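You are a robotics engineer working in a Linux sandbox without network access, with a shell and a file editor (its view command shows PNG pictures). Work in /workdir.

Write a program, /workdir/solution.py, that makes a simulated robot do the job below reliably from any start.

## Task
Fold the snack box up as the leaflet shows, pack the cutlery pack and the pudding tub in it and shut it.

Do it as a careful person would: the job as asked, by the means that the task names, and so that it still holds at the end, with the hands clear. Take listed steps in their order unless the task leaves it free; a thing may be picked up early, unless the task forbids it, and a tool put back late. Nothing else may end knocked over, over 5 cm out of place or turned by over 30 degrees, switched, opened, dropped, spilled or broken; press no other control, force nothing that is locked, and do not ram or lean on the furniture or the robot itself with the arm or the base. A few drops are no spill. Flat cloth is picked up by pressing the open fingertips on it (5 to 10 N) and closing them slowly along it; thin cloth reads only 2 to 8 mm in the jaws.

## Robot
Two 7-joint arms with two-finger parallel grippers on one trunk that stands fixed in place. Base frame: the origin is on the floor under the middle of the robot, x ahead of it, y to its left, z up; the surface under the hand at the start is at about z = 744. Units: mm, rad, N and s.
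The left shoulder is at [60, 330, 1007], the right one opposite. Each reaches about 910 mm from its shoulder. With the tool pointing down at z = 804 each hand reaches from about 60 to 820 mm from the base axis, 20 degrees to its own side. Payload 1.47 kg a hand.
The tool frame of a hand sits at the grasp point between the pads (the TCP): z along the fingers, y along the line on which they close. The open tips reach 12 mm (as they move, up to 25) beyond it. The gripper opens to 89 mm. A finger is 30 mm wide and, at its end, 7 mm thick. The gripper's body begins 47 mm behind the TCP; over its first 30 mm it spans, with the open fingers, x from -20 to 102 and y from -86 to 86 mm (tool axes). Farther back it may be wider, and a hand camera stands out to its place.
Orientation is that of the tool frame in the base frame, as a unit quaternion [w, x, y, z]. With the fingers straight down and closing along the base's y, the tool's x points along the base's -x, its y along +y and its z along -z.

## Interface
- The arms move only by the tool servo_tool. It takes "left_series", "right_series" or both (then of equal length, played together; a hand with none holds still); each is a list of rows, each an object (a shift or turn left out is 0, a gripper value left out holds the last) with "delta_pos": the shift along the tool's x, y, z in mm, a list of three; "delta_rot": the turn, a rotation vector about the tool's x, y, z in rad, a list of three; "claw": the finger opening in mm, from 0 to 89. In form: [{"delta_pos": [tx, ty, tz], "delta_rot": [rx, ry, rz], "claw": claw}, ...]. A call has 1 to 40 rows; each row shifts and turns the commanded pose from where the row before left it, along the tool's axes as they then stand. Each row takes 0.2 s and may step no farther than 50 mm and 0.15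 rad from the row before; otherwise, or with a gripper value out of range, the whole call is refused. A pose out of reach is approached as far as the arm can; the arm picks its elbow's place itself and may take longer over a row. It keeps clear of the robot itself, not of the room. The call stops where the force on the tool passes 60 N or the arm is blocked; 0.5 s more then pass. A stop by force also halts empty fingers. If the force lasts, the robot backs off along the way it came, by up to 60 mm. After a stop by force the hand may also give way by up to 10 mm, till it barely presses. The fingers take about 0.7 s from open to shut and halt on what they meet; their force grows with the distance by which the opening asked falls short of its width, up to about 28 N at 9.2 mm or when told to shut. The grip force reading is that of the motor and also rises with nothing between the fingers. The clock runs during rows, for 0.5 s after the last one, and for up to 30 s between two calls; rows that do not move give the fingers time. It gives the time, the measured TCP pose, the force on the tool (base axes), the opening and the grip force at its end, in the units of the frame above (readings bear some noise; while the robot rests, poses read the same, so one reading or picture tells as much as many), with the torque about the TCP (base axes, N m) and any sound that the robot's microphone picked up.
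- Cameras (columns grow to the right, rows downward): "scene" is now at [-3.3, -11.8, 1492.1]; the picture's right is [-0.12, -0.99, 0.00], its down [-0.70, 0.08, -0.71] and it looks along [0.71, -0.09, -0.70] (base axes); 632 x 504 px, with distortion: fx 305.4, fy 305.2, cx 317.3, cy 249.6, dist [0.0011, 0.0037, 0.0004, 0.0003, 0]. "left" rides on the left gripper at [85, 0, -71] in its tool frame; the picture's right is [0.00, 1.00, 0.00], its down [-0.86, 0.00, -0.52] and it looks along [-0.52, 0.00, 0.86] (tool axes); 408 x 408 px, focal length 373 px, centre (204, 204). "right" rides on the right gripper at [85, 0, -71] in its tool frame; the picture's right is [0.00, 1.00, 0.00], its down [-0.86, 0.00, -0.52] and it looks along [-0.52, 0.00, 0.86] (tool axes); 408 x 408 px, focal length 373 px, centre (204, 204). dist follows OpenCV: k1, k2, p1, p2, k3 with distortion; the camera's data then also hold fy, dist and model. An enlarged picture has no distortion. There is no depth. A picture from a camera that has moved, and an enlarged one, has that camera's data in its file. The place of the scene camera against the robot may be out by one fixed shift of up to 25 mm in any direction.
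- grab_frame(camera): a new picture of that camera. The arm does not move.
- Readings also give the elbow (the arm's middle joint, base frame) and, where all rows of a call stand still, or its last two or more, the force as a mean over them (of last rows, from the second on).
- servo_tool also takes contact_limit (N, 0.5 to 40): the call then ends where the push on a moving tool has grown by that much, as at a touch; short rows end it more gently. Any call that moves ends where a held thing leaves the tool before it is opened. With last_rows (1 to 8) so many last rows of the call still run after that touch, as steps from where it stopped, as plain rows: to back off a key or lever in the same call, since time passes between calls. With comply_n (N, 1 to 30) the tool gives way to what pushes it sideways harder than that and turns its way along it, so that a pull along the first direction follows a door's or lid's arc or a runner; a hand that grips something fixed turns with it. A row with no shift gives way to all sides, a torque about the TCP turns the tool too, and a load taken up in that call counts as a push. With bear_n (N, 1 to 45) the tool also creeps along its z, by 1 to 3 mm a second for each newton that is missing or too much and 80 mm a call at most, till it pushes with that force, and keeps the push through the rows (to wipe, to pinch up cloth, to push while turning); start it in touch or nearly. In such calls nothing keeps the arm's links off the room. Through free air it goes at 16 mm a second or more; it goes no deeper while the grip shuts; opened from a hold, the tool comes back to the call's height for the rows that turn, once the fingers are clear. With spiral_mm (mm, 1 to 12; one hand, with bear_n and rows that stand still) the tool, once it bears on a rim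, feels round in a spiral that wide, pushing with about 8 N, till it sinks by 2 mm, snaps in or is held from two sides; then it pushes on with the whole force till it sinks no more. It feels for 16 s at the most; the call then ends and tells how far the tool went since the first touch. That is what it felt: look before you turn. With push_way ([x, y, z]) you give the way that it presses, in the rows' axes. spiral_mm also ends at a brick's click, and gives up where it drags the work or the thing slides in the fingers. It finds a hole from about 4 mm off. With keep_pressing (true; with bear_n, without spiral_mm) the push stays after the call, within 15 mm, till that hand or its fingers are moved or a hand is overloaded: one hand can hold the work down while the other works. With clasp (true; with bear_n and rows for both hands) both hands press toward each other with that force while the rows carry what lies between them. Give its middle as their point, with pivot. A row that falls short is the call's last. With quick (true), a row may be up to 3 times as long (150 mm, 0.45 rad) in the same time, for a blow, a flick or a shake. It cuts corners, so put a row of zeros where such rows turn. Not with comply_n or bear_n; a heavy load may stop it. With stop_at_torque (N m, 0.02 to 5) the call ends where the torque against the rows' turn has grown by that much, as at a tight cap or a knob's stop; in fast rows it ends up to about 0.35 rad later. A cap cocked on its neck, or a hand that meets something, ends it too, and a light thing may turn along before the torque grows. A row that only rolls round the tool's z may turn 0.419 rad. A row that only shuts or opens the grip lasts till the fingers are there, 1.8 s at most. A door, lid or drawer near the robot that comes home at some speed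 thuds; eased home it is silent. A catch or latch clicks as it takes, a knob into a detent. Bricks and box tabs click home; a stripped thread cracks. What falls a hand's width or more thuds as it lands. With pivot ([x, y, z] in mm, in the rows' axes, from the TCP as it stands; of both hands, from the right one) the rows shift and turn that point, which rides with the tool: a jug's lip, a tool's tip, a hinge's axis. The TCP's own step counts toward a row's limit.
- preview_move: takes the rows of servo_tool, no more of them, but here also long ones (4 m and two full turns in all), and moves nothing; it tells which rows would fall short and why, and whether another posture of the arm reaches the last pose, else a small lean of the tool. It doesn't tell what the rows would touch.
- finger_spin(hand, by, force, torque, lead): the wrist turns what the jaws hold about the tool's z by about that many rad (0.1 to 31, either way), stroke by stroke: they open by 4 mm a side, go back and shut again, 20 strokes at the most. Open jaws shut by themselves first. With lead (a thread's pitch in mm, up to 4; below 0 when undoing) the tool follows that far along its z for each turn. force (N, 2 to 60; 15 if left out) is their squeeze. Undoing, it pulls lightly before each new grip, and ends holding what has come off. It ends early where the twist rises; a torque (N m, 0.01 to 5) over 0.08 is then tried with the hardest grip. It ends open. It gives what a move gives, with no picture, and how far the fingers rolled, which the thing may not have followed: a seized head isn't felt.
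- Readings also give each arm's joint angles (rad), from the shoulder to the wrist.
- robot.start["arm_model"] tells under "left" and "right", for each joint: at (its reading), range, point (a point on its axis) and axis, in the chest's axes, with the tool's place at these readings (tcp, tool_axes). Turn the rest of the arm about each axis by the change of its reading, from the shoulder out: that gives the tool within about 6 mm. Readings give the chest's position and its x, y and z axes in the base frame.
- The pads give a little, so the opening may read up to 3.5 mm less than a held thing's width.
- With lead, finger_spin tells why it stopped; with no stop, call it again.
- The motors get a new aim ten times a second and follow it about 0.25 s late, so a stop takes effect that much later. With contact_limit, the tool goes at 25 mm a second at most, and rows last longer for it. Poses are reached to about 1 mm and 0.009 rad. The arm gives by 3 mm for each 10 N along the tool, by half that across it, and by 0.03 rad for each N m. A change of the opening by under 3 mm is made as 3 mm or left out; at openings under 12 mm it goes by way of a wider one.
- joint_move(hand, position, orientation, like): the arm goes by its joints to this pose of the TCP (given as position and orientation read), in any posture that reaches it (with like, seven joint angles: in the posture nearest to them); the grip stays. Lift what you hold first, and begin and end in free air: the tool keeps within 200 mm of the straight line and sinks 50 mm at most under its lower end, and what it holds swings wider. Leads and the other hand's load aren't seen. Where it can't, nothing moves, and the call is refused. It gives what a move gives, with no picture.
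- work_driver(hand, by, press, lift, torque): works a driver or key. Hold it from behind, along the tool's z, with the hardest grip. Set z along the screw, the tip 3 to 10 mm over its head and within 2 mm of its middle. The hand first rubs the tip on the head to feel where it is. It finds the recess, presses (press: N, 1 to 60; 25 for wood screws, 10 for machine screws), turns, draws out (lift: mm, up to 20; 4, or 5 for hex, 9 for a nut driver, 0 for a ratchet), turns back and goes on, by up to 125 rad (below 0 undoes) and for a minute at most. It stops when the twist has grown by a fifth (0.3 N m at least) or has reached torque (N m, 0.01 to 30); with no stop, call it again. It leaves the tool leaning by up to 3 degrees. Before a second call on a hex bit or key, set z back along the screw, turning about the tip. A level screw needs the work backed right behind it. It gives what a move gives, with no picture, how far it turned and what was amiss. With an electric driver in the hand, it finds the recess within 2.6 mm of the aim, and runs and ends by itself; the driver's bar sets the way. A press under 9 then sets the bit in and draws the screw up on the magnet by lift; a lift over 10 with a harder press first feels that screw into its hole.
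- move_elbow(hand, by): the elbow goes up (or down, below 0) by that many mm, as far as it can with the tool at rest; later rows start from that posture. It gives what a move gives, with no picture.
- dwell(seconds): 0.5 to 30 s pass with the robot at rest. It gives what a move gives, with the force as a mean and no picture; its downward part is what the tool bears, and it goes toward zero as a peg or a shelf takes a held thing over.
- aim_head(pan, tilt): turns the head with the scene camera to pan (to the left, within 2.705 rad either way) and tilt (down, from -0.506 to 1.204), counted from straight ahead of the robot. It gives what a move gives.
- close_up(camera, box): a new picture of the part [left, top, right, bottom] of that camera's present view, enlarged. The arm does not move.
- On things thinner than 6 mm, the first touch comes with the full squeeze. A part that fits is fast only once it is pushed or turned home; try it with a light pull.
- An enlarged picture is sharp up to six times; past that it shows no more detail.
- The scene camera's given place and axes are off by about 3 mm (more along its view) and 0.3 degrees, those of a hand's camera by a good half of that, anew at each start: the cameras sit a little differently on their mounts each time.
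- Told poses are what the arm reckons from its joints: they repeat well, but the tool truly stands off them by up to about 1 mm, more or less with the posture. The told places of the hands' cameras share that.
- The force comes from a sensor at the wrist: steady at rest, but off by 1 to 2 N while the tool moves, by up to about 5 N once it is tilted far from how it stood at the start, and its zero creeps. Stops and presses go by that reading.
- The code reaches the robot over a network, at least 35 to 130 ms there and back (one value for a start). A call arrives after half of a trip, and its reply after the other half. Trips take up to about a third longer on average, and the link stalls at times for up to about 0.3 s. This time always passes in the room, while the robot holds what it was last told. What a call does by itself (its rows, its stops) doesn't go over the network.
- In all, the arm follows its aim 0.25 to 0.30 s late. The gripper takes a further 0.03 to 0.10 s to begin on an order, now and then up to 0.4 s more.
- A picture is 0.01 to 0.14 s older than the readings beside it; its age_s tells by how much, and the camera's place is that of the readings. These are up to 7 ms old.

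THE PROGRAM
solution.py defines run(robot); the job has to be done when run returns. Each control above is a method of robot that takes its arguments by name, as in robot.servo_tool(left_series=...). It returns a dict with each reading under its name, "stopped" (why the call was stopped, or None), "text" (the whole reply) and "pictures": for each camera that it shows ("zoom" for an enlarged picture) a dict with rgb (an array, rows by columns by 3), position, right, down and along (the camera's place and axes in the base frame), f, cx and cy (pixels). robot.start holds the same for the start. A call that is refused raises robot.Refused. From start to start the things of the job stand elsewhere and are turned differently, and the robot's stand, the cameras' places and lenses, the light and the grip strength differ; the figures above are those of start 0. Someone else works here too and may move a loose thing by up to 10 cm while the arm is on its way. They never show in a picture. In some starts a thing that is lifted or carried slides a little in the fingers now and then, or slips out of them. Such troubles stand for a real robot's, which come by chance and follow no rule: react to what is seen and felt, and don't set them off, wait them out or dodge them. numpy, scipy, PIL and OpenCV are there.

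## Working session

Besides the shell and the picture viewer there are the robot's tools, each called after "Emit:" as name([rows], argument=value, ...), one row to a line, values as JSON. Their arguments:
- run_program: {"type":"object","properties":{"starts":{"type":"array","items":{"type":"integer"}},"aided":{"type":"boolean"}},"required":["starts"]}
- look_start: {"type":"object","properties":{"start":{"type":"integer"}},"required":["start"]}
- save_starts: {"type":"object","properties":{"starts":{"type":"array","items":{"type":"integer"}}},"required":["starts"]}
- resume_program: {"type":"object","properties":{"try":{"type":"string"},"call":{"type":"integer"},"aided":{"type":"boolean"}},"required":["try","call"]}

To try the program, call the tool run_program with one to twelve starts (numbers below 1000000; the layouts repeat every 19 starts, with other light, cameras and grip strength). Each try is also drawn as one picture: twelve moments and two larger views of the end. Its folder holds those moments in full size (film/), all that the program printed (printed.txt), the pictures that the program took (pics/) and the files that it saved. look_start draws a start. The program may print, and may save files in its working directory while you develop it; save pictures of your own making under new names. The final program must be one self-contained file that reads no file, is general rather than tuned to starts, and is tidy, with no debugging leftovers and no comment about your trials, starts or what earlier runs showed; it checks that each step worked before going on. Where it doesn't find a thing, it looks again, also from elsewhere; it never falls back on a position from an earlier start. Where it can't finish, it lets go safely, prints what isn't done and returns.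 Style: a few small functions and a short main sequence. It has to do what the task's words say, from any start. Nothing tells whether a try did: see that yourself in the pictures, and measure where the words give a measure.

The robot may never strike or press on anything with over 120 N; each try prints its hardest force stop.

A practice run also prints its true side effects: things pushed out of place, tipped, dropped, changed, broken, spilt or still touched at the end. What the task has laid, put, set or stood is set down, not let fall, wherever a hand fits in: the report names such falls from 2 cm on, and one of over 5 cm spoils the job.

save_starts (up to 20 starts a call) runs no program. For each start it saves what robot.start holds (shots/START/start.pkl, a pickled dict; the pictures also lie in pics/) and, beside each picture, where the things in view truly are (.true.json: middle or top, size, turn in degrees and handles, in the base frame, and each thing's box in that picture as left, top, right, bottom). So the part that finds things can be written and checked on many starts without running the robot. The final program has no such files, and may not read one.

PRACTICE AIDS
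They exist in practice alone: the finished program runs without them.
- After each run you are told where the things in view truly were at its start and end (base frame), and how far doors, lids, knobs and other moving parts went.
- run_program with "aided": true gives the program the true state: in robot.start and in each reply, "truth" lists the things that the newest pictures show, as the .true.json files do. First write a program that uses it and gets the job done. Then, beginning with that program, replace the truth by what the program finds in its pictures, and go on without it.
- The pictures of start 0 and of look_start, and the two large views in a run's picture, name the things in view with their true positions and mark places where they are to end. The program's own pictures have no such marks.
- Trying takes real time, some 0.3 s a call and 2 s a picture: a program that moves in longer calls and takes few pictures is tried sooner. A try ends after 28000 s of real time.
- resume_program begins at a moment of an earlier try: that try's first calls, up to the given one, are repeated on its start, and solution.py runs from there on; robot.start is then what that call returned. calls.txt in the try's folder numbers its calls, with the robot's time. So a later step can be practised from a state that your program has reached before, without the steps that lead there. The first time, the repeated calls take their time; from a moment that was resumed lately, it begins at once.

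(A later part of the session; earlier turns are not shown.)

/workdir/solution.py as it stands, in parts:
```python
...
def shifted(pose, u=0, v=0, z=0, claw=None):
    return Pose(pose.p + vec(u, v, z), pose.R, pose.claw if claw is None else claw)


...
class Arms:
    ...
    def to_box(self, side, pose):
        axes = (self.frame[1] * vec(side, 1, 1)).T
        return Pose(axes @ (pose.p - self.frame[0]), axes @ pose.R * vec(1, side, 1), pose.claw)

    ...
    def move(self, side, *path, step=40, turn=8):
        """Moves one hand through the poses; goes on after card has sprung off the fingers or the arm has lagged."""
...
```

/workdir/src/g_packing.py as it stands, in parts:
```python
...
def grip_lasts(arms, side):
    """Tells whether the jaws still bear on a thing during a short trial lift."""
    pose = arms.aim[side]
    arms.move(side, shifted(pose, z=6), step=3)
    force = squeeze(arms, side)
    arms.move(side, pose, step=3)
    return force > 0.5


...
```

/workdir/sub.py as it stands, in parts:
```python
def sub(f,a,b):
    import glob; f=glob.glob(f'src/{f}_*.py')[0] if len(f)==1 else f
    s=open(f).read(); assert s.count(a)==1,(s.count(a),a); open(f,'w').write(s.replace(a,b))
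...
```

Emit:
run_program(starts=[212,218,42,52], aided=true)

```text
start 212: the program ran to its end; ended at 520 s after 422 calls; force stops 0; side effects: snack pudding on the floor; snack pudding was dropped, not set down; picture: runs/148_start212/film.png
truly, at the start (base frame, mm): snack box middle [547.0, -224.0, 734.0], turned -104.0 degrees; cutlery pack middle [583.0, 107.0, 750.0], turned -34.0 degrees; snack box inside top [551.0, -225.0, 735.0], turned -104.0 degrees; pudding tub middle [720.0, 110.0, 759.0], turned -122.0 degrees; snack box right front ear middle [432.0, -324.0, 734.0], turned to -0.0 degrees (shut 90.0, open 0.0); snack box right outer wall middle [516.0, -352.0, 734.0], turned to -0.0 degrees (shut 90.0, open 0.0); snack box right wall top middle [508.0, -385.0, 734.0], turned to -0.0 degrees (shut 90.0, open 0.0); snack box front wall middle [461.0, -203.0, 734.0], turned to 0.0 degrees (shut 90.0, open 0.0); snack box right inner wall middle [500.0, -416.0, 734.0], turned to 0.0 degrees (shut 90.0, open 0.0); white kitchen board middle [634.0, 123.0, 737.0], turned -122.0 degrees; snack box left front ear middle [492.0, -82.0, 734.0], turned to -0.0 degrees (shut 90.0, open 0.0); snack box left inner wall middle [595.0, -32.0, 734.0], turned to 0.0 degrees (shut 90.0, open 0.0); snack box left wall top middle [587.0, -64.0, 734.0], turned to 0.0 degrees (shut 90.0, open 0.0); snack box right back ear middle [603.0, -366.0, 734.0], turned to 0.0 degrees (shut 90.0, open 0.0); snack box left outer wall middle [579.0, -96.0, 734.0], turned to -0.0 degrees (shut 90.0, open 0.0); snack box back wall middle [634.0, -245.0, 734.0], turned to -0.0 degrees (shut 90.0, open 0.0)
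truly, at the end (base frame, mm): snack box middle [548.0, -224.0, 735.0], turned -104.0 degrees; cutlery pack middle [583.0, 107.0, 750.0], turned -34.0 degrees; snack box inside top [552.0, -225.0, 736.0], turned -104.0 degrees; pudding tub middle [1001.0, 337.0, 11.0], turned -173.0 degrees; snack box right inner wall middle [501.0, -416.0, 735.0], turned to -0.0 degrees (shut 90.0, open 0.0); white kitchen board middle [634.0, 123.0, 737.0], turned -122.0 degrees; snack box left inner wall middle [596.0, -32.0, 735.0], turned to -0.0 degrees (shut 90.0, open 0.0); snack box right wall top middle [509.0, -385.0, 735.0], turned to -0.0 degrees (shut 90.0, open 0.0); snack box left wall top middle [588.0, -64.0, 735.0], turned to -0.0 degrees (shut 90.0, open 0.0); snack box left front ear middle [493.0, -82.0, 735.0], turned to 0.0 degrees (shut 90.0, open 0.0); snack box right outer wall middle [517.0, -352.0, 735.0], turned to 0.0 degrees (shut 90.0, open 0.0); snack box left outer wall middle [580.0, -96.0, 735.0], turned to 0.0 degrees (shut 90.0, open 0.0); snack box right back ear middle [604.0, -366.0, 735.0], turned to 0.0 degrees (shut 90.0, open 0.0); snack box right front ear middle [433.0, -324.0, 735.0], turned to 0.0 degrees (shut 90.0, open 0.0); snack box left back ear middle [663.0, -124.0, 735.0], turned to 0.0 degrees (shut 90.0, open 0.0); snack box right lid wing middle [695.0, -379.0, 735.0], turned to 0.0 degrees (shut 90.0, open 0.0)
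truly, parts that move: snack box right front ear turns from 90 (shut) to 0 (open) degrees: -0 at the start, -0 to -0 on the way, 0 at the end; snack box right outer wall turns from 90 (shut) to 0 (open) degrees: -0 at the start, -0 to -0 on the way, 0 at the end; snack box right wall top turns from 90 (shut) to 0 (open) degrees: -0 at the start, -0 to -0 on the way, -0 at the end; snack box front wall turns from 90 (shut) to 0 (open) degrees: 0 at the start, 0 to 0 on the way, 0 at the end; snack box right inner wall turns from 90 (shut) to 0 (open) degrees: 0 at the start, 0 to 0 on the way, -0 at the end; snack box left front ear turns from 90 (shut) to 0 (open) degrees: -0 at the start, -0 to -0 on the way, 0 at the end; snack box left inner wall turns from 90 (shut) to 0 (open) degrees: 0 at the start, 0 to 0 on the way, -0 at the end; snack box left wall top turns from 90 (shut) to 0 (open) degrees: 0 at the start, 0 to 0 on the way, -0 at the end
Trying to g: the left hand fell short.
Trying to g: the left hand fell short.
Trying to g: the pudding tub is not in view.
Trying to g: the pudding tub is not in view.
Trying to g: the pudding tub is not in view.

start 218: the program ran to its end; ended at 870 s after 690 calls; force stops 0; side effects: snack pudding on the floor; snack pudding was dropped, not set down; picture: runs/148_start218/film.png
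truly, at the start (base frame, mm): snack box middle [439.0, -170.0, 742.0], turned -31.0 degrees; cutlery pack middle [537.0, 278.0, 758.0], turned 154.0 degrees; snack box inside top [441.0, -166.0, 743.0], turned -31.0 degrees; pudding tub middle [401.0, 256.0, 767.0], turned 66.0 degrees; snack box right inner wall middle [609.0, -271.0, 742.0], turned to 0.0 degrees (shut 90.0, open 0.0); snack box right wall top middle [581.0, -254.0, 742.0], turned to -0.0 degrees (shut 90.0, open 0.0); snack box right outer wall middle [553.0, -237.0, 742.0], turned to -0.0 degrees (shut 90.0, open 0.0); snack box right front ear middle [501.0, -309.0, 742.0], turned to -0.0 degrees (shut 90.0, open 0.0); snack box right back ear middle [591.0, -158.0, 742.0], turned to 0.0 degrees (shut 90.0, open 0.0); snack box front wall middle [393.0, -247.0, 742.0], turned to 0.0 degrees (shut 90.0, open 0.0); white kitchen board middle [489.0, 255.0, 745.0], turned 66.0 degrees; snack box back wall middle [485.0, -93.0, 742.0], turned to -0.0 degrees (shut 90.0, open 0.0); snack box right lid wing middle [630.0, -75.0, 742.0], turned to 0.0 degrees (shut 90.0, open 0.0); snack box left lid wing middle [431.0, 44.0, 742.0], turned to 0.0 degrees (shut 90.0, open 0.0); snack box tuck flap middle [574.0, 56.0, 742.0], turned to -0.0 degrees (shut 90.0, open 0.0); snack box lid middle [530.0, -17.0, 742.0], turned to 0.0 degrees (shut 90.0, open 0.0)
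truly, at the end (base frame, mm): snack box middle [439.0, -170.0, 742.0], turned -31.0 degrees; cutlery pack middle [451.0, 238.0, 758.0], turned 168.0 degrees; snack box inside top [441.0, -166.0, 743.0], turned -31.0 degrees; pudding tub middle [984.0, 623.0, 19.0], turned 58.0 degrees; snack box left lid wing middle [431.0, 44.0, 742.0], turned to 0.0 degrees (shut 90.0, open 0.0); white kitchen board middle [486.0, 256.0, 745.0], turned 66.0 degrees; snack box tuck flap middle [574.0, 56.0, 742.0], turned to 0.0 degrees (shut 90.0, open 0.0); snack box left back ear middle [377.0, -31.0, 742.0], turned to 0.0 degrees (shut 90.0, open 0.0); snack box right front ear middle [501.0, -309.0, 742.0], turned to 0.0 degrees (shut 90.0, open 0.0); snack box lid middle [530.0, -17.0, 742.0], turned to 0.0 degrees (shut 90.0, open 0.0); snack box front wall middle [394.0, -246.0, 742.0], turned to 0.0 degrees (shut 90.0, open 0.0); snack box back wall middle [485.0, -93.0, 742.0], turned to -0.0 degrees (shut 90.0, open 0.0); snack box left wall top middle [297.0, -85.0, 742.0], turned to -0.0 degrees (shut 90.0, open 0.0); snack box left outer wall middle [326.0, -102.0, 742.0], turned to 0.0 degrees (shut 90.0, open 0.0); snack box left inner wall middle [269.0, -69.0, 742.0], turned to -0.0 degrees (shut 90.0, open 0.0); snack box right outer wall middle [553.0, -237.0, 742.0], turned to 0.0 degrees (shut 90.0, open 0.0)
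truly, parts that move: snack box right inner wall turns from 90 (shut) to 0 (open) degrees: 0 at the start, 0 to 0 on the way, -0 at the end; snack box right wall top turns from 90 (shut) to 0 (open) degrees: -0 at the start, -0 to -0 on the way, -0 at the end; snack box right outer wall turns from 90 (shut) to 0 (open) degrees: -0 at the start, -0 to -0 on the way, 0 at the end; snack box right front ear turns from 90 (shut) to 0 (open) degrees: -0 at the start, -0 to -0 on the way, 0 at the end; snack box right back ear turns from 90 (shut) to 0 (open) degrees: 0 at the start, 0 to 0 on the way, 0 at the end; snack box front wall turns from 90 (shut) to 0 (open) degrees: 0 at the start, 0 to 0 on the way, 0 at the end; snack box back wall turns from 90 (shut) to 0 (open) degrees: -0 at the start, -0 to -0 on the way, -0 at the end; snack box right lid wing turns from 90 (shut) to 0 (open) degrees: 0 at the start, 0 to 0 on the way, 0 at the end
Trying to g: the left hand fell short.
Trying to g: the left hand fell short.
Trying to g: the left hand fell short.
Trying to g: the left hand fell short.
Trying to g: the left hand fell short.

start 42: the program ran to its end; ended at 474 s after 397 calls; force stops 0; side effects: snack pudding on the floor; snack pudding was dropped, not set down; picture: runs/148_start42/film.png
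truly, at the start (base frame, mm): snack box middle [521.0, -176.0, 735.0], turned -95.0 degrees; cutlery pack middle [557.0, 112.0, 750.0], turned -25.0 degrees; snack box inside top [525.0, -177.0, 736.0], turned -95.0 degrees; pudding tub middle [692.0, 136.0, 760.0], turned -113.0 degrees; snack box right wall top middle [505.0, -341.0, 735.0], turned to 0.0 degrees (shut 90.0, open 0.0); snack box right outer wall middle [508.0, -308.0, 735.0], turned to -0.0 degrees (shut 90.0, open 0.0); snack box right inner wall middle [502.0, -373.0, 735.0], turned to 0.0 degrees (shut 90.0, open 0.0); snack box right back ear middle [596.0, -308.0, 735.0], turned to 0.0 degrees (shut 90.0, open 0.0); snack box right front ear middle [421.0, -292.0, 735.0], turned to -0.0 degrees (shut 90.0, open 0.0); white kitchen board middle [605.0, 135.0, 738.0], turned -113.0 degrees; snack box left inner wall middle [539.0, 21.0, 735.0], turned to 0.0 degrees (shut 90.0, open 0.0); snack box right lid wing middle [688.0, -309.0, 735.0], turned to 0.0 degrees (shut 90.0, open 0.0); snack box back wall middle [610.0, -185.0, 735.0], turned to -0.0 degrees (shut 90.0, open 0.0); snack box left wall top middle [536.0, -12.0, 735.0], turned to 0.0 degrees (shut 90.0, open 0.0); snack box left front ear middle [445.0, -44.0, 735.0], turned to -0.0 degrees (shut 90.0, open 0.0); snack box front wall middle [432.0, -168.0, 735.0], turned to 0.0 degrees (shut 90.0, open 0.0)
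truly, at the end (base frame, mm): snack box middle [521.0, -175.0, 735.0], turned -95.0 degrees; cutlery pack middle [557.0, 112.0, 750.0], turned -25.0 degrees; snack box inside top [525.0, -176.0, 736.0], turned -95.0 degrees; pudding tub middle [830.0, 138.0, 20.0], turned 110.0 degrees; white kitchen board middle [605.0, 135.0, 738.0], turned -113.0 degrees; snack box right inner wall middle [503.0, -373.0, 735.0], turned to -0.0 degrees (shut 90.0, open 0.0); snack box left inner wall middle [540.0, 22.0, 735.0], turned to -0.0 degrees (shut 90.0, open 0.0); snack box left wall top middle [537.0, -11.0, 735.0], turned to -0.0 degrees (shut 90.0, open 0.0); snack box right wall top middle [506.0, -340.0, 735.0], turned to -0.0 degrees (shut 90.0, open 0.0); snack box left outer wall middle [534.0, -44.0, 735.0], turned to 0.0 degrees (shut 90.0, open 0.0); snack box right outer wall middle [509.0, -307.0, 735.0], turned to 0.0 degrees (shut 90.0, open 0.0); snack box left front ear middle [446.0, -43.0, 735.0], turned to 0.0 degrees (shut 90.0, open 0.0); snack box right front ear middle [422.0, -291.0, 735.0], turned to 0.0 degrees (shut 90.0, open 0.0); snack box right back ear middle [597.0, -308.0, 735.0], turned to 0.0 degrees (shut 90.0, open 0.0); snack box left back ear middle [621.0, -60.0, 735.0], turned to 0.0 degrees (shut 90.0, open 0.0); snack box right lid wing middle [689.0, -308.0, 735.0], turned to 0.0 degrees (shut 90.0, open 0.0)
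truly, parts that move: snack box right wall top turns from 90 (shut) to 0 (open) degrees: 0 at the start, 0 to 0 on the way, -0 at the end; snack box right outer wall turns from 90 (shut) to 0 (open) degrees: -0 at the start, -0 to -0 on the way, 0 at the end; snack box right inner wall turns from 90 (shut) to 0 (open) degrees: 0 at the start, 0 to 0 on the way, -0 at the end; snack box right back ear turns from 90 (shut) to 0 (open) degrees: 0 at the start, 0 to 0 on the way, 0 at the end; snack box right front ear turns from 90 (shut) to 0 (open) degrees: -0 at the start, -0 to -0 on the way, 0 at the end; snack box left inner wall turns from 90 (shut) to 0 (open) degrees: 0 at the start, 0 to 0 on the way, -0 at the end; snack box right lid wing turns from 90 (shut) to 0 (open) degrees: 0 at the start, 0 to 0 on the way, 0 at the end; snack box back wall turns from 90 (shut) to 0 (open) degrees: -0 at the start, -0 to -0 on the way, -0 at the end
Trying to g: the left hand fell short.
Trying to g: the left hand fell short.
Trying to g: the pudding tub is not in view.
Trying to g: the pudding tub is not in view.
Trying to g: the pudding tub is not in view.

start 52: the program ran to its end; ended at 769 s after 576 calls; force stops 0; side effects: snack pudding was dropped, not set down; pudding tub was let fall 10 cm into its place; picture: runs/148_start52/film.png
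truly, at the start (base frame, mm): snack box middle [593.0, -206.0, 749.0], turned -66.0 degrees; cutlery pack middle [722.0, 286.0, 764.0], turned 115.0 degrees; snack box inside top [597.0, -204.0, 750.0], turned -66.0 degrees; pudding tub middle [603.0, 354.0, 774.0], turned 27.0 degrees; snack box left front ear middle [462.0, -128.0, 749.0], turned to -0.0 degrees (shut 90.0, open 0.0); snack box front wall middle [511.0, -242.0, 749.0], turned to 0.0 degrees (shut 90.0, open 0.0); snack box left outer wall middle [539.0, -85.0, 749.0], turned to -0.0 degrees (shut 90.0, open 0.0); snack box left wall top middle [525.0, -55.0, 749.0], turned to 0.0 degrees (shut 90.0, open 0.0); snack box left inner wall middle [512.0, -25.0, 749.0], turned to 0.0 degrees (shut 90.0, open 0.0); snack box left back ear middle [622.0, -56.0, 749.0], turned to 0.0 degrees (shut 90.0, open 0.0); snack box right front ear middle [564.0, -355.0, 749.0], turned to -0.0 degrees (shut 90.0, open 0.0); snack box back wall middle [675.0, -169.0, 749.0], turned to -0.0 degrees (shut 90.0, open 0.0); white kitchen board middle [671.0, 299.0, 752.0], turned 27.0 degrees; snack box right outer wall middle [647.0, -326.0, 749.0], turned to -0.0 degrees (shut 90.0, open 0.0); snack box right wall top middle [661.0, -356.0, 749.0], turned to -0.0 degrees (shut 90.0, open 0.0); snack box left lid wing middle [709.0, -26.0, 749.0], turned to 0.0 degrees (shut 90.0, open 0.0)
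truly, at the end (base frame, mm): snack box middle [594.0, -205.0, 749.0], turned -66.0 degrees; cutlery pack middle [722.0, 286.0, 764.0], turned 115.0 degrees; snack box inside top [597.0, -203.0, 750.0], turned -66.0 degrees; pudding tub middle [875.0, 515.0, 766.0], turned 106.0 degrees; snack box left inner wall middle [513.0, -24.0, 749.0], turned to -0.0 degrees (shut 90.0, open 0.0); snack box right front ear middle [564.0, -354.0, 749.0], turned to 0.0 degrees (shut 90.0, open 0.0); snack box left back ear middle [623.0, -55.0, 749.0], turned to 0.0 degrees (shut 90.0, open 0.0); snack box left wall top middle [526.0, -54.0, 749.0], turned to -0.0 degrees (shut 90.0, open 0.0); snack box left lid wing middle [710.0, -26.0, 749.0], turned to 0.0 degrees (shut 90.0, open 0.0); snack box left outer wall middle [540.0, -84.0, 749.0], turned to 0.0 degrees (shut 90.0, open 0.0); snack box right inner wall middle [675.0, -386.0, 749.0], turned to -0.0 degrees (shut 90.0, open 0.0); snack box right wall top middle [661.0, -356.0, 749.0], turned to -0.0 degrees (shut 90.0, open 0.0); snack box right outer wall middle [648.0, -325.0, 749.0], turned to 0.0 degrees (shut 90.0, open 0.0); white kitchen board middle [671.0, 299.0, 752.0], turned 27.0 degrees; snack box left front ear middle [463.0, -127.0, 749.0], turned to 0.0 degrees (shut 90.0, open 0.0); snack box front wall middle [512.0, -241.0, 749.0], turned to 0.0 degrees (shut 90.0, open 0.0)
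truly, parts that move: snack box left front ear turns from 90 (shut) to 0 (open) degrees: -0 at the start, -0 to -0 on the way, 0 at the end; snack box front wall turns from 90 (shut) to 0 (open) degrees: 0 at the start, 0 to 0 on the way, 0 at the end; snack box left outer wall turns from 90 (shut) to 0 (open) degrees: -0 at the start, -0 to -0 on the way, 0 at the end; snack box left wall top turns from 90 (shut) to 0 (open) degrees: 0 at the start, 0 to 0 on the way, -0 at the end; snack box left inner wall turns from 90 (shut) to 0 (open) degrees: 0 at the start, 0 to 0 on the way, -0 at the end; snack box left back ear turns from 90 (shut) to 0 (open) degrees: 0 at the start, 0 to 0 on the way, 0 at the end; snack box right front ear turns from 90 (shut) to 0 (open) degrees: -0 at the start, -0 to -0 on the way, 0 at the end; snack box back wall turns from 90 (shut) to 0 (open) degrees: -0 at the start, -0 to -0 on the way, -0 at the end
Trying to g: the left hand fell short.
Trying to g: the left hand fell short.
Trying to g: the left hand fell short.
Trying to g: the left hand fell short.
Trying to g: the left hand fell short.
```

```bash
cd /workdir && for d in runs/148_*; do echo "== $d"; grep -v '^#\|box \|bias\|END' $d/log.txt | cut -c1-220; done; cat dev.py
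```

```text
== runs/148_start212
  short#121 grip_lasts+3 [714. 113. 779.] [534. 121. 407.] [ 0.2  0.8 -0.4  0.4  0.1  1.7  0.7] [ 302.  296. 1177.] [-0.  1. -2.] t: 187.5
!! the left hand fell short.
  heard#124 attempt+10 thud [0, -1]
  short#125 attempt+10 [521. 109. 476.] [533. 120. 409.] [ 0.2  0.8 -0.4  0.4  0.1  1.8  0.7] [ 301.  296. 1178.] [ 0.  1. -1.] t: 192.5
  short#126 attempt+10 [521. 109. 476.] [532. 118. 412.] [ 0.2  0.8 -0.3  0.4  0.1  1.8  0.7] [ 303.  297. 1176.] [ 0.  0. -1.] t: 193.4
  short#127 attempt+10 [521. 109. 476.] [533. 116. 414.] [ 0.2  0.8 -0.3  0.4  0.1  1.8  0.7] [ 303.  297. 1176.] [ 0.  0. -1.] t: 194.2
  short#293 grip_lasts+3 [742. 286. 779.] [603. 197. 331.] [ 0.1  1.  -0.5  0.4  0.2  1.5  0.5] [ 332.  321. 1129.] [-9.  5. -5.] t: 415.6
!! the left hand fell short.
  heard#296 attempt+10 thud [0, -2]
  heard#297 attempt+10 thud [0, -7]
  short#297 attempt+10 [587. 181. 400.] [602. 194. 348.] [ 0.1  1.  -0.5  0.4  0.2  1.5  0.5] [ 330.  323. 1132.] [-8. -2. -7.] t: 421.8
  short#298 attempt+10 [587. 181. 400.] [601. 187. 369.] [ 0.1  0.9 -0.4  0.4  0.2  1.5  0.5] [ 321.  318. 1149.] [-2. -1. -3.] t: 423.1
  short#299 attempt+10 [587. 181. 400.] [599. 183. 375.] [ 0.1  0.9 -0.4  0.4  0.2  1.5  0.5] [ 324.  322. 1144.] [ 0.  1. -2.] t: 424.1
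!! the pudding tub is not in view.
!! the pudding tub is not in view.
!! the pudding tub is not in view.
GAVE UP
== runs/148_start218
  short#135 grip_lasts+3 [405. 249. 787.] [409. 138. 534.] [ 0.2  0.5  0.2  0.4 -0.2  2.   0.6] [ 250.  286. 1232.] [-0. -0. -0.] t: 194.3
!! the left hand fell short.
  heard#138 attempt+10 thud [0, 0]
  short#139 attempt+10 [405. 120. 602.] [408. 136. 536.] [ 0.2  0.5  0.2  0.4 -0.2  1.9  0.6] [ 247.  287. 1235.] [0. 0. 0.] t: 199.0
  short#140 attempt+10 [405. 120. 602.] [408. 136. 537.] [ 0.2  0.5  0.2  0.4 -0.2  2.   0.6] [ 248.  287. 1234.] [0. 0. 0.] t: 199.8
  short#141 attempt+10 [405. 120. 602.] [409. 134. 538.] [ 0.2  0.5  0.2  0.4 -0.2  2.   0.6] [ 248.  286. 1234.] [ 0. -0.  0.] t: 200.8
  short#212 grip_lasts+3 [777. 267. 787.] [604. 277. 369.] [ 0.   0.8 -0.2  0.5  0.   1.5  0.6] [ 310.  336. 1169.] [0. 0. 0.] t: 306.0
!! the left hand fell short.
  heard#215 attempt+10 thud [0, 0]
  short#216 attempt+10 [589. 259. 435.] [599. 271. 387.] [ 0.   0.8 -0.2  0.4  0.   1.6  0.6] [ 312.  337. 1164.] [-0. -0.  0.] t: 311.3
  short#217 attempt+10 [589. 259. 435.] [597. 267. 394.] [ 0.   0.9 -0.2  0.3  0.   1.6  0.6] [ 319.  340. 1154.] [-0. -0.  0.] t: 312.3
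  short#218 attempt+10 [589. 259. 435.] [597. 265. 397.] [ 0.   0.9 -0.2  0.3  0.   1.6  0.6] [ 320.  341. 1151.] [0. 0. 1.] t: 313.1
  short#381 grip_lasts+3 [761. 409. 787.] [661. 316. 314.] [-0.1  1.1 -0.2  0.3  0.1  1.4  0.4] [ 338.  366. 1108.] [ 0.  0. -0.] t: 505.0
!! the left hand fell short.
  heard#384 attempt+10 thud [0, 0]
  short#533 grip_lasts+3 [810. 455. 787.] [692. 343. 252.] [-0.1  1.1 -0.2  0.4  0.1  1.2  0.3] [ 341.  375. 1095.] [ 0.  0. -0.] t: 682.6
!! the left hand fell short.
  heard#536 attempt+10 thud [0, 0]
  short#680 grip_lasts+3 [826. 505. 787.] [724. 350. 191.] [-0.2  1.2 -0.2  0.4  0.1  1.1  0.2] [ 347.  392. 1057.] [-0. -0. -0.] t: 853.5
!! the left hand fell short.
  heard#683 attempt+10 thud, thud [0, 1]
GAVE UP
== runs/148_start42
  short#141 grip_lasts+3 [686. 139. 780.] [518. 132. 431.] [ 0.2  0.8 -0.3  0.4  0.   1.8  0.8] [ 296.  307. 1187.] [-0.  2. -0.] t: 206.7
!! the left hand fell short.
  short#145 attempt+10 [504. 122. 499.] [517. 131. 432.] [ 0.2  0.8 -0.3  0.4  0.   1.8  0.8] [ 296.  306. 1187.] [-0.  1. -0.] t: 211.6
  short#146 attempt+10 [504. 122. 499.] [516. 130. 435.] [ 0.2  0.8 -0.3  0.4  0.   1.8  0.8] [ 297.  307. 1186.] [ 0.  1. -0.] t: 212.4
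  short#147 attempt+10 [504. 122. 499.] [516. 130. 436.] [ 0.2  0.8 -0.3  0.4  0.   1.8  0.8] [ 297.  307. 1186.] [-0.  1. -0.] t: 213.3
  short#268 grip_lasts+3 [686. 156. 780.] [522. 142. 424.] [ 0.2  0.8 -0.3  0.4  0.   1.8  0.8] [ 301.  309. 1181.] [-0.  1. -1.] t: 381.6
!! the left hand fell short.
  heard#271 attempt+10 thud, thud, thud [-1, 0]
  short#272 attempt+10 [508. 130. 493.] [521. 140. 427.] [ 0.2  0.8 -0.3  0.4  0.   1.8  0.8] [ 299.  308. 1184.] [ 0.  1. -0.] t: 386.6
  short#273 attempt+10 [508. 130. 493.] [521. 139. 429.] [ 0.2  0.8 -0.3  0.4  0.   1.8  0.8] [ 299.  308. 1183.] [ 0.  2. -0.] t: 387.5
  short#274 attempt+10 [508. 130. 493.] [520. 137. 432.] [ 0.2  0.7 -0.3  0.4  0.   1.8  0.8] [ 295.  307. 1188.] [ 0.  1. -1.] t: 388.4
!! the pudding tub is not in view.
!! the pudding tub is not in view.
!! the pudding tub is not in view.
GAVE UP
== runs/148_start52
  short#154 grip_lasts+3 [598. 352. 794.] [569. 112. 402.] [ 0.1  0.9 -0.3  0.3  0.   1.6  0.7] [ 317.  315. 1157.] [-0.  0. -0.] t: 220.2
!! the left hand fell short.
  heard#157 attempt+10 thud [0, 1]
  short#158 attempt+10 [550.  92. 466.] [567. 108. 409.] [ 0.1  0.8 -0.3  0.4  0.   1.6  0.7] [ 308.  311. 1170.] [0. 0. 1.] t: 226.2
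  short#159 attempt+10 [550.  92. 466.] [565. 106. 412.] [ 0.1  0.8 -0.3  0.4  0.   1.6  0.7] [ 308.  311. 1171.] [-0.  0.  1.] t: 227.1
  short#160 attempt+10 [550.  92. 466.] [564. 105. 415.] [ 0.1  0.8 -0.3  0.4  0.   1.6  0.7] [ 307.  311. 1172.] [-0.  1.  1.] t: 228.1
  short#249 grip_lasts+3 [741. 368. 794.] [630. 175. 286.] [ 0.   1.  -0.4  0.4  0.2  1.3  0.4] [ 338.  343. 1112.] [-0.  0. -0.] t: 354.1
!! the left hand fell short.
  heard#252 attempt+10 thud [1, 1]
  short#352 grip_lasts+3 [822. 405. 794.] [663. 212. 196.] [-0.1  1.2 -0.3  0.4  0.2  1.1  0.2] [ 351.  361. 1061.] [-0.  0.  0.] t: 494.6
!! the left hand fell short.
  heard#355 attempt+10 thud [1, 1]
  short#454 grip_lasts+3 [841. 461. 794.] [699. 216. 151.] [-0.1  1.3 -0.2  0.4  0.1  1.   0.2] [ 353.  376. 1037.] [-0.  0.  0.] t: 618.6
!! the left hand fell short.
  heard#457 attempt+10 thud [1, 1]
  short#566 grip_lasts+3 [852. 515. 794.] [738. 210. 113.] [-0.2  1.3 -0.1  0.4  0.   0.9  0.1] [ 351.  391. 1024.] [-0.  0.  0.] t: 751.5
!! the left hand fell short.
GAVE UP


# ================= DEV
import pickle, base64, traceback, sys, builtins
def unit(v): return v / np.linalg.norm(v)
_L = open('log.txt', 'w')
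def log(*a): _L.write(' '.join(map(str, a)) + '\n'); _L.flush()
def print(*a): builtins.print(*a); log('!!', str(a[0]).split(': ', 1)[-1][:50])
TN = {'front wall': 'front', 'back wall': 'back', 'lid': 'lid', 'tuck flap': 'flap'}
for _s in SIDES:
    for _a, _b in (('outer wall', 'outer'), ('wall top', 'top'), ('inner wall', 'inner'), ('front ear', 'front ear'), ('back ear', 'back ear'), ('lid wing', 'wing')):
        TN[NAME[_s] + ' ' + _a] = (_b, _s)
def short(k): return k if isinstance(k, str) else NAME[k[1]][0].upper() + ''.join(w[0] for w in k[0].split())
class Spy:
    def __init__(s, r, n=0): s.r = r; s.start = r.start; s.Refused = r.Refused; s.n = n; s.T = {}; s.t = 0
    def __getattr__(s, name):
        def f(**k):
            s.n += 1; s.z = s.__dict__.get('z', 0) + (name == 'close_up'); o = getattr(s.r, name)(**k); s.t = o.get('t', s.t)
            if 'truth' in o: s.T = {t['name'].replace('snack box ', ''): t for t in o['truth']}
            if o.get('stopped') and 'contact_limit' not in k: log('  stop#%d' % s.n, where(), o['stopped'][:90], *([np.round(o['left_joint angles'], 1), np.round(o['left_elbow'])] if 'left hand): the arm' in o['stopped'] else []))
            if o.get('heard'): log('  heard#%d' % s.n, where(), o['heard'].replace('click, click', 'CC'), [round(o[h + '_wrist_force'][2]) for h in NAME.values()])
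            return o
        return f
def where():
    f = sys._getframe(2)
    while f.f_code.co_name in vars(Arms): f = f.f_back
    return f'{f.f_code.co_name}+{f.f_lineno - f.f_code.co_firstlineno}'
def true_place(T):
    K = {'front wall': (0, -58.5), 'back wall': (0, 58.5), 'left outer wall': (-100.85, 0), 'right outer wall': (100.85, 0)}
    b = T['snack box']; a = [(0, 0)]; w = [b['centre'][:2]]
    for n, k in K.items():
        if n in T:
            u = (vec(*T[n]['pivot']) - b['centre']) @ rot(Z, b['yaw'])
            a.append((abs(k[0]) * np.sign(u[0]), k[1])); w.append(T[n]['pivot'][:2])
    if len(a) < 2: return vec(*b['centre'][:2], b['yaw'])
    a = np.array(a) @ [1, 1j]; w = np.array(w) @ [1, 1j]
    e = np.sum((w - w.mean()) * np.conj(a - a.mean())); e /= abs(e); o = w.mean() - e * a.mean()
    return vec(o.real, o.imag, math.degrees(np.angle(e)))
def report(e):
    T = e.robot.T
    if T and e.box['inner', LEFT] > 80 and 'tuck flap' not in T: e.close_up(outlines(e.box)['flap']); T = e.robot.T = {**T, **e.robot.T}
    o = '  box %.0f %.0f %.1f' % tuple(place_of(e.box))
    if 'snack box' in T: o += ' err %.1f %.1f %.1f z%.1f' % (*wrap(place_of(e.box) - true_place(T)), e.box['z'] + .75 - T['snack box']['centre'][2])
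    for n, k in TN.items():
        t = T.get(n, {}).get('now')
        if k in e.loose or (t is not None and abs(t - e.box[k]) > 4): o += ' %s=%.0f' % (short(k), e.box[k]) + ('/%.0f' % t if t is not None else '')
    if o[:18] != SAID.get('o', '')[:18] or '=' in o and o[-12:] != SAID['o'][-12:]: log(o)
    SAID['o'] = o
_look = Eyes.look
LOOKS = []
def look(s, *a, **k):
    b = dict(s.box); r = _look(s, *a, **k); report(s)
    LOOKS.append((s.robot.z, b, a, list(s.loose), dict(s.bias), s.robot.T)); pickle.dump(LOOKS, open('looks.pkl', 'wb')); return r
Eyes.look = look
_glance = Eyes.glance
def glance(s, *a):
    r = _glance(s, *a)
    if 'straight' in where(): log('  back %.1f' % r['back'], s.robot.T.get('back wall', {}).get('now'))
    return r
Eyes.glance = glance
_route = route
def route(eyes, b): r = _route(eyes, b); log('  route to', b.round(), len(r), choose_notches(eyes, r)[1][:, 1], (clearance(eyes) < 8).sum()); return r
_pib = place_in_box
def place_in_box(a, e, t):
    r = _pib(a, e, t); T = e.robot.T.get(t.name)
    if r or T: log('  in box', r and np.round(r), T and np.round((T['centre'] - a.frame[0]) @ a.frame[1]), T and round(wrap(T['yaw'] - e.box['yaw'], 180)))
    return r
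_la = lid_angle
def lid_angle(a, e): r = _la(a, e); log('  lid seen', r, e.robot.T.get('lid', {}).get('now')); return r
SAID = {}
def peek(tag='', pic=False):
    a, e = CUR
    if pic: e.close_up(box_frame(e.box)[0] + 170 * vec(X, Y, -X * .7, -Y, Z))
    o = '   ' + str(tag)
    for s in SIDES: o += ' %s F%s' % (NAME[s][0], ','.join('%.1f' % x for x in a.force(s)))
    for n, k in TN.items():
        t = e.robot.T.get(n, {}).get('now')
        if t is not None and abs(t - SAID.get(k, 0)) > 1.9: SAID[k] = t; o += ' %s=%.0f' % (short(k), t)
    log(o)
_call = Arms.call; VERBOSE = (); PICS = HPICS = ()
def call(s, tool, **k):
    r = _call(s, tool, **k); w = where()
    if 'left_elbow' in s.readings and hasattr(CUR[1], 'table'):
        t = CUR[1].table[:, :2]; a, b = map(np.array, sorted(t[np.argsort(-t[:, 1])[:2]].tolist())); u = unit(b - a)
        g = round((s.readings['left_elbow'][:2] - a) @ vec(u[1], -u[0])); G = SAID.setdefault('gap', {}); G[w] = min(G.get(w, 999), g)
    if tool == 'joint_move' and 'J' in VERBOSE: log('  J', k['hand'], np.round(k['like'], 1), np.round(s.readings[k['hand'] + '_joint angles'], 1), s.readings[k['hand'] + '_elbow'])
    if w.split('+')[0] in VERBOSE or w in VERBOSE:
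        o = '#%d +%s' % (s.robot.n, w.split('+')[1])
        for h in SIDES:
            if NAME[h] + '_series' in k:
                p = s.pose(h); o += ' %s@%s' % (NAME[h][0], ','.join('%.1f' % x for x in p.p + p.R[:, 2] * (math.sqrt(55 ** 2 - (p.claw / 2 - 9) ** 2) - 29.8)))
                o += ' w%.1f/%.0fN' % (p.claw, s.reading(h, 'grasp_force'))
                if w in HPICS: CUR[1].picture(NAME[h])
        if 'E' in VERBOSE: o += ' E%s J%s' % (np.round(s.reading(LEFT, 'elbow')), np.round(s.reading(LEFT, 'joint angles'), 1))
        peek(o, w in PICS)
    return r
Arms.call = call
_play = Arms.play
def play(s, series, **k):
    want = {h: p[-1] for h, p in series.items()}; r = _play(s, series, **k)
    if r and 'fell short' in r:
        for h in want: log('  short#%d' % s.robot.n, where(), np.round(s.to_box(h, want[h]).p), np.round(s.pose(h).p), np.round(s.reading(h, 'joint angles'), 1), np.round(s.reading(h, 'elbow')), np.round(s.force(h)), s.readings['text'][:150].split('\n')[0])
    return r
Arms.play = play
_gl = grip_lightly
def grip_lightly(a, side, t):
    n = a.robot.n; _gl(a, side, t); log('  grip %.2f>%.1f in %d' % (a.aim[side].claw, a.pose(side).claw, a.robot.n - n), np.round(SAID.pop('sq', [])[-5:], 1), 'Fz %.2f' % a.force(side)[2]); SAID['t'] = t
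_sq = squeeze
def squeeze(a, side):
    r = _sq(a, side); SAID.setdefault('sq', []).append(r)
    if 'grip_l' not in where():
        o = '  squeeze %.2f Fz %.2f' % (r, a.force(side)[2])
        if a.robot.T:
            CUR[1].picture(NAME[side]); T = a.robot.T.get(SAID['t'].name); p = a.measured(side)
            if T: o += ' at %s' % np.round((T['centre'] - p.p) @ a.frame[1])
        log(o)
    return r
_ld = look_down
def look_down(a, e, side, t, found, h):
    f = _ld(a, e, side, t, found, h); T = a.robot.T.get(t.name)
    log('  down', h, f and T and np.round(f[0][:2] - T['centre'][:2], 1), f and round(np.linalg.norm(f[0] - found[0]))); return f
SHIFT = 0
def noop(a, e): pass
STEPS = STEPS[:2] + (("-", noop),) + STEPS[2:]
RESUME = None; UNTIL = 99
def run(robot):
    global CUR
    first = 0; spy = Spy(robot); arms = Arms(spy, AHEAD); eyes = Eyes(spy, arms); CUR = arms, eyes
    def plain(o): return {k: (type(v).__name__, vars(v)) if isinstance(v, (View, Palette)) else v for k, v in vars(o).items() if k not in ('robot', 'arms')}
    if RESUME:
        import zlib
        first, spy.n, arms.frame, d = pickle.loads(zlib.decompress(base64.b64decode(RESUME)))
        first += SHIFT
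        for k, v in d.items():
            if k in ('scene', 'palette'): o = object.__new__(globals()[v[0]]); vars(o).update(v[1]); v = o
            setattr(eyes, k, v)
        if 'size' in eyes.bias:
            q = eyes.biased(eyes.box, 1); eyes.bias.update(zip('xyz', eyes.scene.position + (box_frame(q)[0] - eyes.scene.position) / q['size'] - box_frame(eyes.box)[0])); del eyes.bias['size']
    for i, step in list(enumerate(STEPS))[first:UNTIL + 1]:
        log('#%d t=%.0f [%d] %s' % (spy.n, spy.t, i, step[0]))
        if i:
            import zlib
            d = plain(eyes); d['scene'] = ('View', {**d['scene'][1], 'rgb': np.zeros(eyes.scene.rgb.shape, np.uint8)})
            d['depth'] = d['depth'].round(); d['room'] = d['room'].round()
            open('state%d.txt' % i, 'wb').write(base64.b64encode(zlib.compress(pickle.dumps((i, spy.n, arms.frame, d)))))
        try: ok = attempt(arms, eyes, *step)
        except Exception: log(traceback.format_exc()[-500:]); return
        if i in (4,): report(eyes); log('  bias', {k: round(float(v), 1) for k, v in eyes.bias.items()})
        if not ok: log('GAVE UP'); return
    log('END #%d t=%.0f' % (spy.n, spy.t), *['%s=%d' % x for x in sorted(SAID.get('gap', {}).items(), key=lambda x: x[1])[:3]])
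```

```bash
cd /workdir && cat src/c_rig.py
```

```text
# ---------------------------------------------------------------- moving

SHOULDER = {side: vec(60, -330 * side, 1007) for side in SIDES}
WRIST = 225
PARK = tip_at((290, -40, 200), out=15, camera=90, claw=30)


def lean_and_roll(R, side):
    """Splits tool axes into a lean and a camera bearing that never crosses the wrist's end stop."""
    axis = np.cross(-Z, R[:, 2])
    size = np.linalg.norm(axis)
    lean = axis * math.degrees(math.atan2(size, -R[2, 2])) / max(size, 1e-9)
    return vec(*lean[:2], 35 * side + wrap(bearing(rot(lean, -1) @ R[:, 0]) - 35 * side))


def between(side, start, goal, step, turn):
    """Evenly spaced poses from start to goal, at most step mm and turn degrees apart."""
    a, b = lean_and_roll(start.R, side), lean_and_roll(goal.R, side)
    swing = np.linalg.norm((b - a)[:2]) + abs(b[2] - a[2])
    count = math.ceil(max(np.linalg.norm(goal.p - start.p) / step, swing / turn, 1))
    for share in np.arange(1, count + 1) / count:
        *lean, roll = a + (b - a) * share
        yield Pose(start.p + (goal.p - start.p) * share, rot(vec(*lean, 0), 1) @ upright(roll), goal.claw)


def servo_row(start, goal):
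    return {"delta_pos": (start.R.T @ (goal.p - start.p)).tolist(),
            "delta_rot": turn_between(start.R, goal.R).tolist(), "claw": float(goal.claw)}


class Arms:
    """Both arms. Poses and forces are given in the box frame, mirrored for the left hand."""

    def __init__(self, robot, frame):
        self.robot, self.frame, self.readings = robot, frame, robot.start
        self.clicks = self.slips = 0
        self.aim = {side: self.measured(side) for side in SIDES}

    def call(self, tool, **arguments):
        self.readings = getattr(self.robot, tool)(**arguments)
        self.clicks += str(self.readings.get("heard")).count("click")
        return self.readings["stopped"]

    def reading(self, side, name):
        return self.readings[f"{NAME[side]}_{name}"]

    def measured(self, side):
        R = Rotation.from_quat(np.roll(self.reading(side, "orientation"), -1)).as_matrix()
        return Pose(vec(*self.reading(side, "position")), R, np.clip(self.reading(side, "gripper_width"), 0, 89))

    def to_base(self, side, pose):
        axes = self.frame[1] * vec(side, 1, 1)
        return Pose(self.frame[0] + axes @ pose.p, axes @ pose.R * vec(1, side, 1), pose.claw)

    def to_box(self, side, pose):
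        axes = (self.frame[1] * vec(side, 1, 1)).T
        return Pose(axes @ (pose.p - self.frame[0]), axes @ pose.R * vec(1, side, 1), pose.claw)

    def pose(self, side):
        return self.to_box(side, self.measured(side))

    def force(self, side):
        return vec(*self.reading(side, "wrist_force")) @ self.frame[1] * vec(side, 1, 1)

    def upper_arm(self, side):
        """Points that enclose the arm from the shoulder to the elbow."""
        corners = vec(*itertools.product((-100, 100), repeat=3))
        return np.vstack([SHOULDER[side] + corners, self.reading(side, "elbow") + corners])

    def play(self, series, **options):
        """Plays equally long lists of base-frame poses; tells whether a touch ended them."""
        while all(series.values()):
            rows = {f"{NAME[side]}_series": list(map(servo_row, [self.aim[side], *poses], poses[:40]))
                    for side, poses in series.items()}
            stopped = self.call("servo_tool", **rows, **options)
            if stopped:
                self.aim = {side: self.measured(side) for side in SIDES}
                return stopped
            self.aim.update({side: poses[:40][-1] for side, poses in series.items()})
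            series = {side: poses[40:] for side, poses in series.items()}
        for side in series:
            if np.linalg.norm(self.measured(side).p - self.aim[side].p) > 25:
                self.aim[side] = self.measured(side)
                return f"the {NAME[side]} hand fell short"
        return None

    def waypoints(self, side, goals, step, turn):
        return [pose for a, b in zip([self.aim[side], *goals], goals) for pose in between(side, a, b, step, turn)]

    def move(self, side, *path, step=40, turn=8):
        """Moves one hand through the poses; goes on after card has sprung off the fingers or the arm has lagged."""
        goals, other = [self.to_base(side, pose) for pose in path], self.aim[-side]
        for _ in range(3):
            goals = self.waypoints(side, goals, step, turn)
            stopped = self.play({side: goals})
            if not stopped:
                return
            if "left the tool" in stopped:
                self.play({-side: [other]})
                goals = goals[int(re.search(r"\d+|$", stopped).group() or 1) - 1:]
            elif "fell short" in stopped and np.linalg.norm(goals[-1].p - self.aim[side].p) < 90:
                goals = goals[-1:]
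            else:
                break
        raise Setback(stopped)

    def approach(self, side, *path):
        """Moves through free air and takes out the error that is left at the end."""
        self.move(side, *path, path[-1])
        self.aim[side] = self.measured(side)

    def grip(self, side, claw):
        self.play({side: [self.aim[side]._replace(claw=claw)]})
        return self.reading(side, "gripper_width")

    def wait(self, seconds):
        self.call("dwell", seconds=seconds)

    def parking(self, side):
        """A pose beside the box, not so near the robot that the elbow would stick out behind."""
        pose = self.to_base(side, PARK)
        return self.to_box(side, shifted(pose, max(0, 410 - pose.p[0])))

    def park(self, side, *path):
        self.move(side, *path, self.parking(side))
        self.rest(side)

    def rest(self, side):
        """Takes the posture from which the folds begin; reaching far, the left elbow is tucked in lest it swing out."""
        pose = self.to_base(side, self.parking(side))
        reach = np.linalg.norm((drawn_back(pose, WRIST).p - SHOULDER[side])[:2])
        self.take_posture(side, pose, tuck=np.interp(reach, (460, 540), (0, 35)) if side == LEFT else 0)

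    def take_posture(self, side, goal, tuck=0):
        """Goes to a base-frame pose by the joints, and ends with the elbow up."""
        ahead = bearing(drawn_back(goal, WRIST).p - SHOULDER[side])
        roll = side * (ahead - lean_and_roll(goal.R, side)[2])
        like = np.radians([side * ahead + tuck, 10, -tuck, 120, tuck / 2, 50, roll])
        stopped = self.call("joint_move", hand=NAME[side], position=goal.p.tolist(), like=like.tolist(),
                            orientation=np.roll(Rotation.from_matrix(goal.R).as_quat(), 1).tolist())
        self.aim[side] = self.measured(side)
        require(not stopped, stopped)

    def feel_way(self, side, *path, step=4):
        """Moves slowly through the poses; tells whether the hand met something on the way."""
        goals = [self.to_base(side, pose) for pose in path]
        return self.play({side: self.waypoints(side, goals, step, 2)}, contact_limit=5)

    def press(self, side, pose, force, done=lambda: False):
        """Lowers the fingertips onto a pose until they bear straight down with about that force."""
        self.approach(side, shifted(pose, u=15, z=60), shifted(pose, z=14))
        zero, offset = self.force(side), vec(0, 0, 3)
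        while self.pose(side).p[2] > pose.p[2] - 8 and offset[2] > -45:
            self.move(side, shifted(pose, *offset), step=4)
            error = self.force(side) - zero - force * Z
            if error[2] > -0.15 * force or done():
                return
            offset += np.clip(0.5 * error, -4, 4)
        raise Setback("there was nothing to press on")

    def lift_off(self, side):
        clear = shifted(self.pose(side), z=12, claw=self.aim[side].claw)
        self.move(side, clear, step=6)
        self.park(side, shifted(clear, u=30, z=100))

    def let_go(self):
        """Frees both hands from whatever they touch and parks them, as far as the arms can."""
        self.aim = {side: self.measured(side) for side in SIDES}
        for side in SIDES:
            with suppress(Setback, self.robot.Refused):
                self.grip(side, min(self.aim[side].claw + 14, 89))
                self.move(side, drawn_back(self.pose(side), 70), step=10)
        for side in SIDES:
            with suppress(self.robot.Refused):
                self.call("move_elbow", hand=NAME[side], by=100)
            with suppress(Setback, self.robot.Refused):
                here = self.pose(side)
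                self.move(side, shifted(here, z=max(0, PARK.p[2] - here.p[2])), self.parking(side))
            with suppress(Setback, self.robot.Refused):
                self.rest(side)
```

```bash
cd /workdir && diff src146/g_packing.py src/g_packing.py; cat sub.py; python3 - <<'E'
from sub import *
sub('g','''    pose = arms.aim[side]
    arms.move(side, shifted(pose, z=6), step=3)''','''    pose = arms.to_box(side, arms.aim[side])
    arms.move(side, shifted(pose, z=6), step=3)''')
E
sh build.sh; grep -n -A8 "^def grip_lasts" solution.py; cat src/i_main.py
```

```text
47c47
<     """The grip force, as a mean of three readings."""
---
>     """The grip force, as a mean of four readings."""
49c49
<     for _ in range(3):
---
>     for _ in range(4):
54a55,63
> def grip_lasts(arms, side):
>     """Tells whether the jaws still bear on a thing during a short trial lift."""
>     pose = arms.aim[side]
>     arms.move(side, shifted(pose, z=6), step=3)
>     force = squeeze(arms, side)
>     arms.move(side, pose, step=3)
>     return force > 0.5
> 
> 
57,62c66,71
<     arms.grip(side, thing.width + 12)
<     claw, forces = thing.width + 2, []
<     while claw > thing.width - 5:
<         arms.play({side: [shifted(arms.aim[side], claw=opening) for opening in (claw + 4.5, claw)]})
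<         forces.append(arms.reading(side, "grasp_force"))
<         if forces[-1] > 0.7 and squeeze(arms, side) > 1:
---
>     pose, claw, forces = arms.aim[side], thing.width + 1.6, []
>     arms.grip(side, claw + 10)
>     while claw > thing.width - 7:
>         arms.play({side: [shifted(pose, claw=opening) for opening in (claw + 4.5, claw)]})
>         forces.append(squeeze(arms, side))
>         if forces[-1] > 0.95 + 0.15 * arms.slips and grip_lasts(arms, side):
64c73
<         claw -= 0.025 if max(forces[-3:]) > 0.3 else 0.2
---
>         claw -= 0.035 if max(forces[-4:]) > 0.25 else 0.2
146a156,157
>         else:
>             arms.slips += 1
def sub(f,a,b):
    import glob; f=glob.glob(f'src/{f}_*.py')[0] if len(f)==1 else f
    s=open(f).read(); assert s.count(a)==1,(s.count(a),a); open(f,'w').write(s.replace(a,b))
def redef(f,name,text):
    import glob,re; f=glob.glob(f'src/{f}_*.py')[0] if len(f)==1 else f
    s=open(f).read(); m=re.search(r'^( *)def %s\(.*\n((\1 .*|)\n)*'%name,s,re.M); old=m.group().rstrip('\n')
    open(f,'w').write(s.replace(old,text.strip('\n')))
1236:def grip_lasts(arms, side):
1237-    """Tells whether the jaws still bear on a thing during a short trial lift."""
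1238-    pose = arms.to_box(side, arms.aim[side])
1239-    arms.move(side, shifted(pose, z=6), step=3)
1240-    force = squeeze(arms, side)
1241-    arms.move(side, pose, step=3)
1242-    return force > 0.5
1243-
1244-


# ---------------------------------------------------------------- the job

STEPS = (
    ("find the blank", survey),
    ("find the table's height", feel_table),
    ("raise the front wall", fold_front_wall),
    ("slide the blank within easy reach", bring_in_reach),
    ("break the back crease", start_back_wall),
    ("raise the back wall", fold_back_wall),
    ("slide the blank in front of the robot", tow),
    ("turn the left ears in", raise_side, LEFT),
    ("turn the right ears in", raise_side, RIGHT),
    ("lock the right wall", roll_side, RIGHT),
    ("lock the left wall", roll_side, LEFT),
    ("pack the cutlery pack", pack, PACK),
    ("make room for the tub", make_room),
    ("pack the pudding tub", pack, TUB),
    ("fold the tuck flap", fold_flap),
    ("fold the right wing", fold_wing, RIGHT),
    ("fold the left wing", fold_wing, LEFT),
    ("shut the lid", shut_lid),
)


def attempt(arms, eyes, name, step, *details):
    """Tries a step up to five times, letting go and looking again after each setback."""
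    for earlier in range(5):
        try:
            if earlier and eyes.box:
                eyes.look()
            step(arms, eyes, *details)
            return True
        except (Setback, arms.robot.Refused) as setback:
            print(f"Trying to {name}: {setback}.")
            arms.let_go()
    return False


def run(robot):
    arms = Arms(robot, AHEAD)
    eyes = Eyes(robot, arms)
    for index, step in enumerate(STEPS):
        if not attempt(arms, eyes, *step):
            print("Not done:", ", ".join(name for name, *_ in STEPS[index:]))
            return
    print("The snack box is folded, packed and shut.")
```

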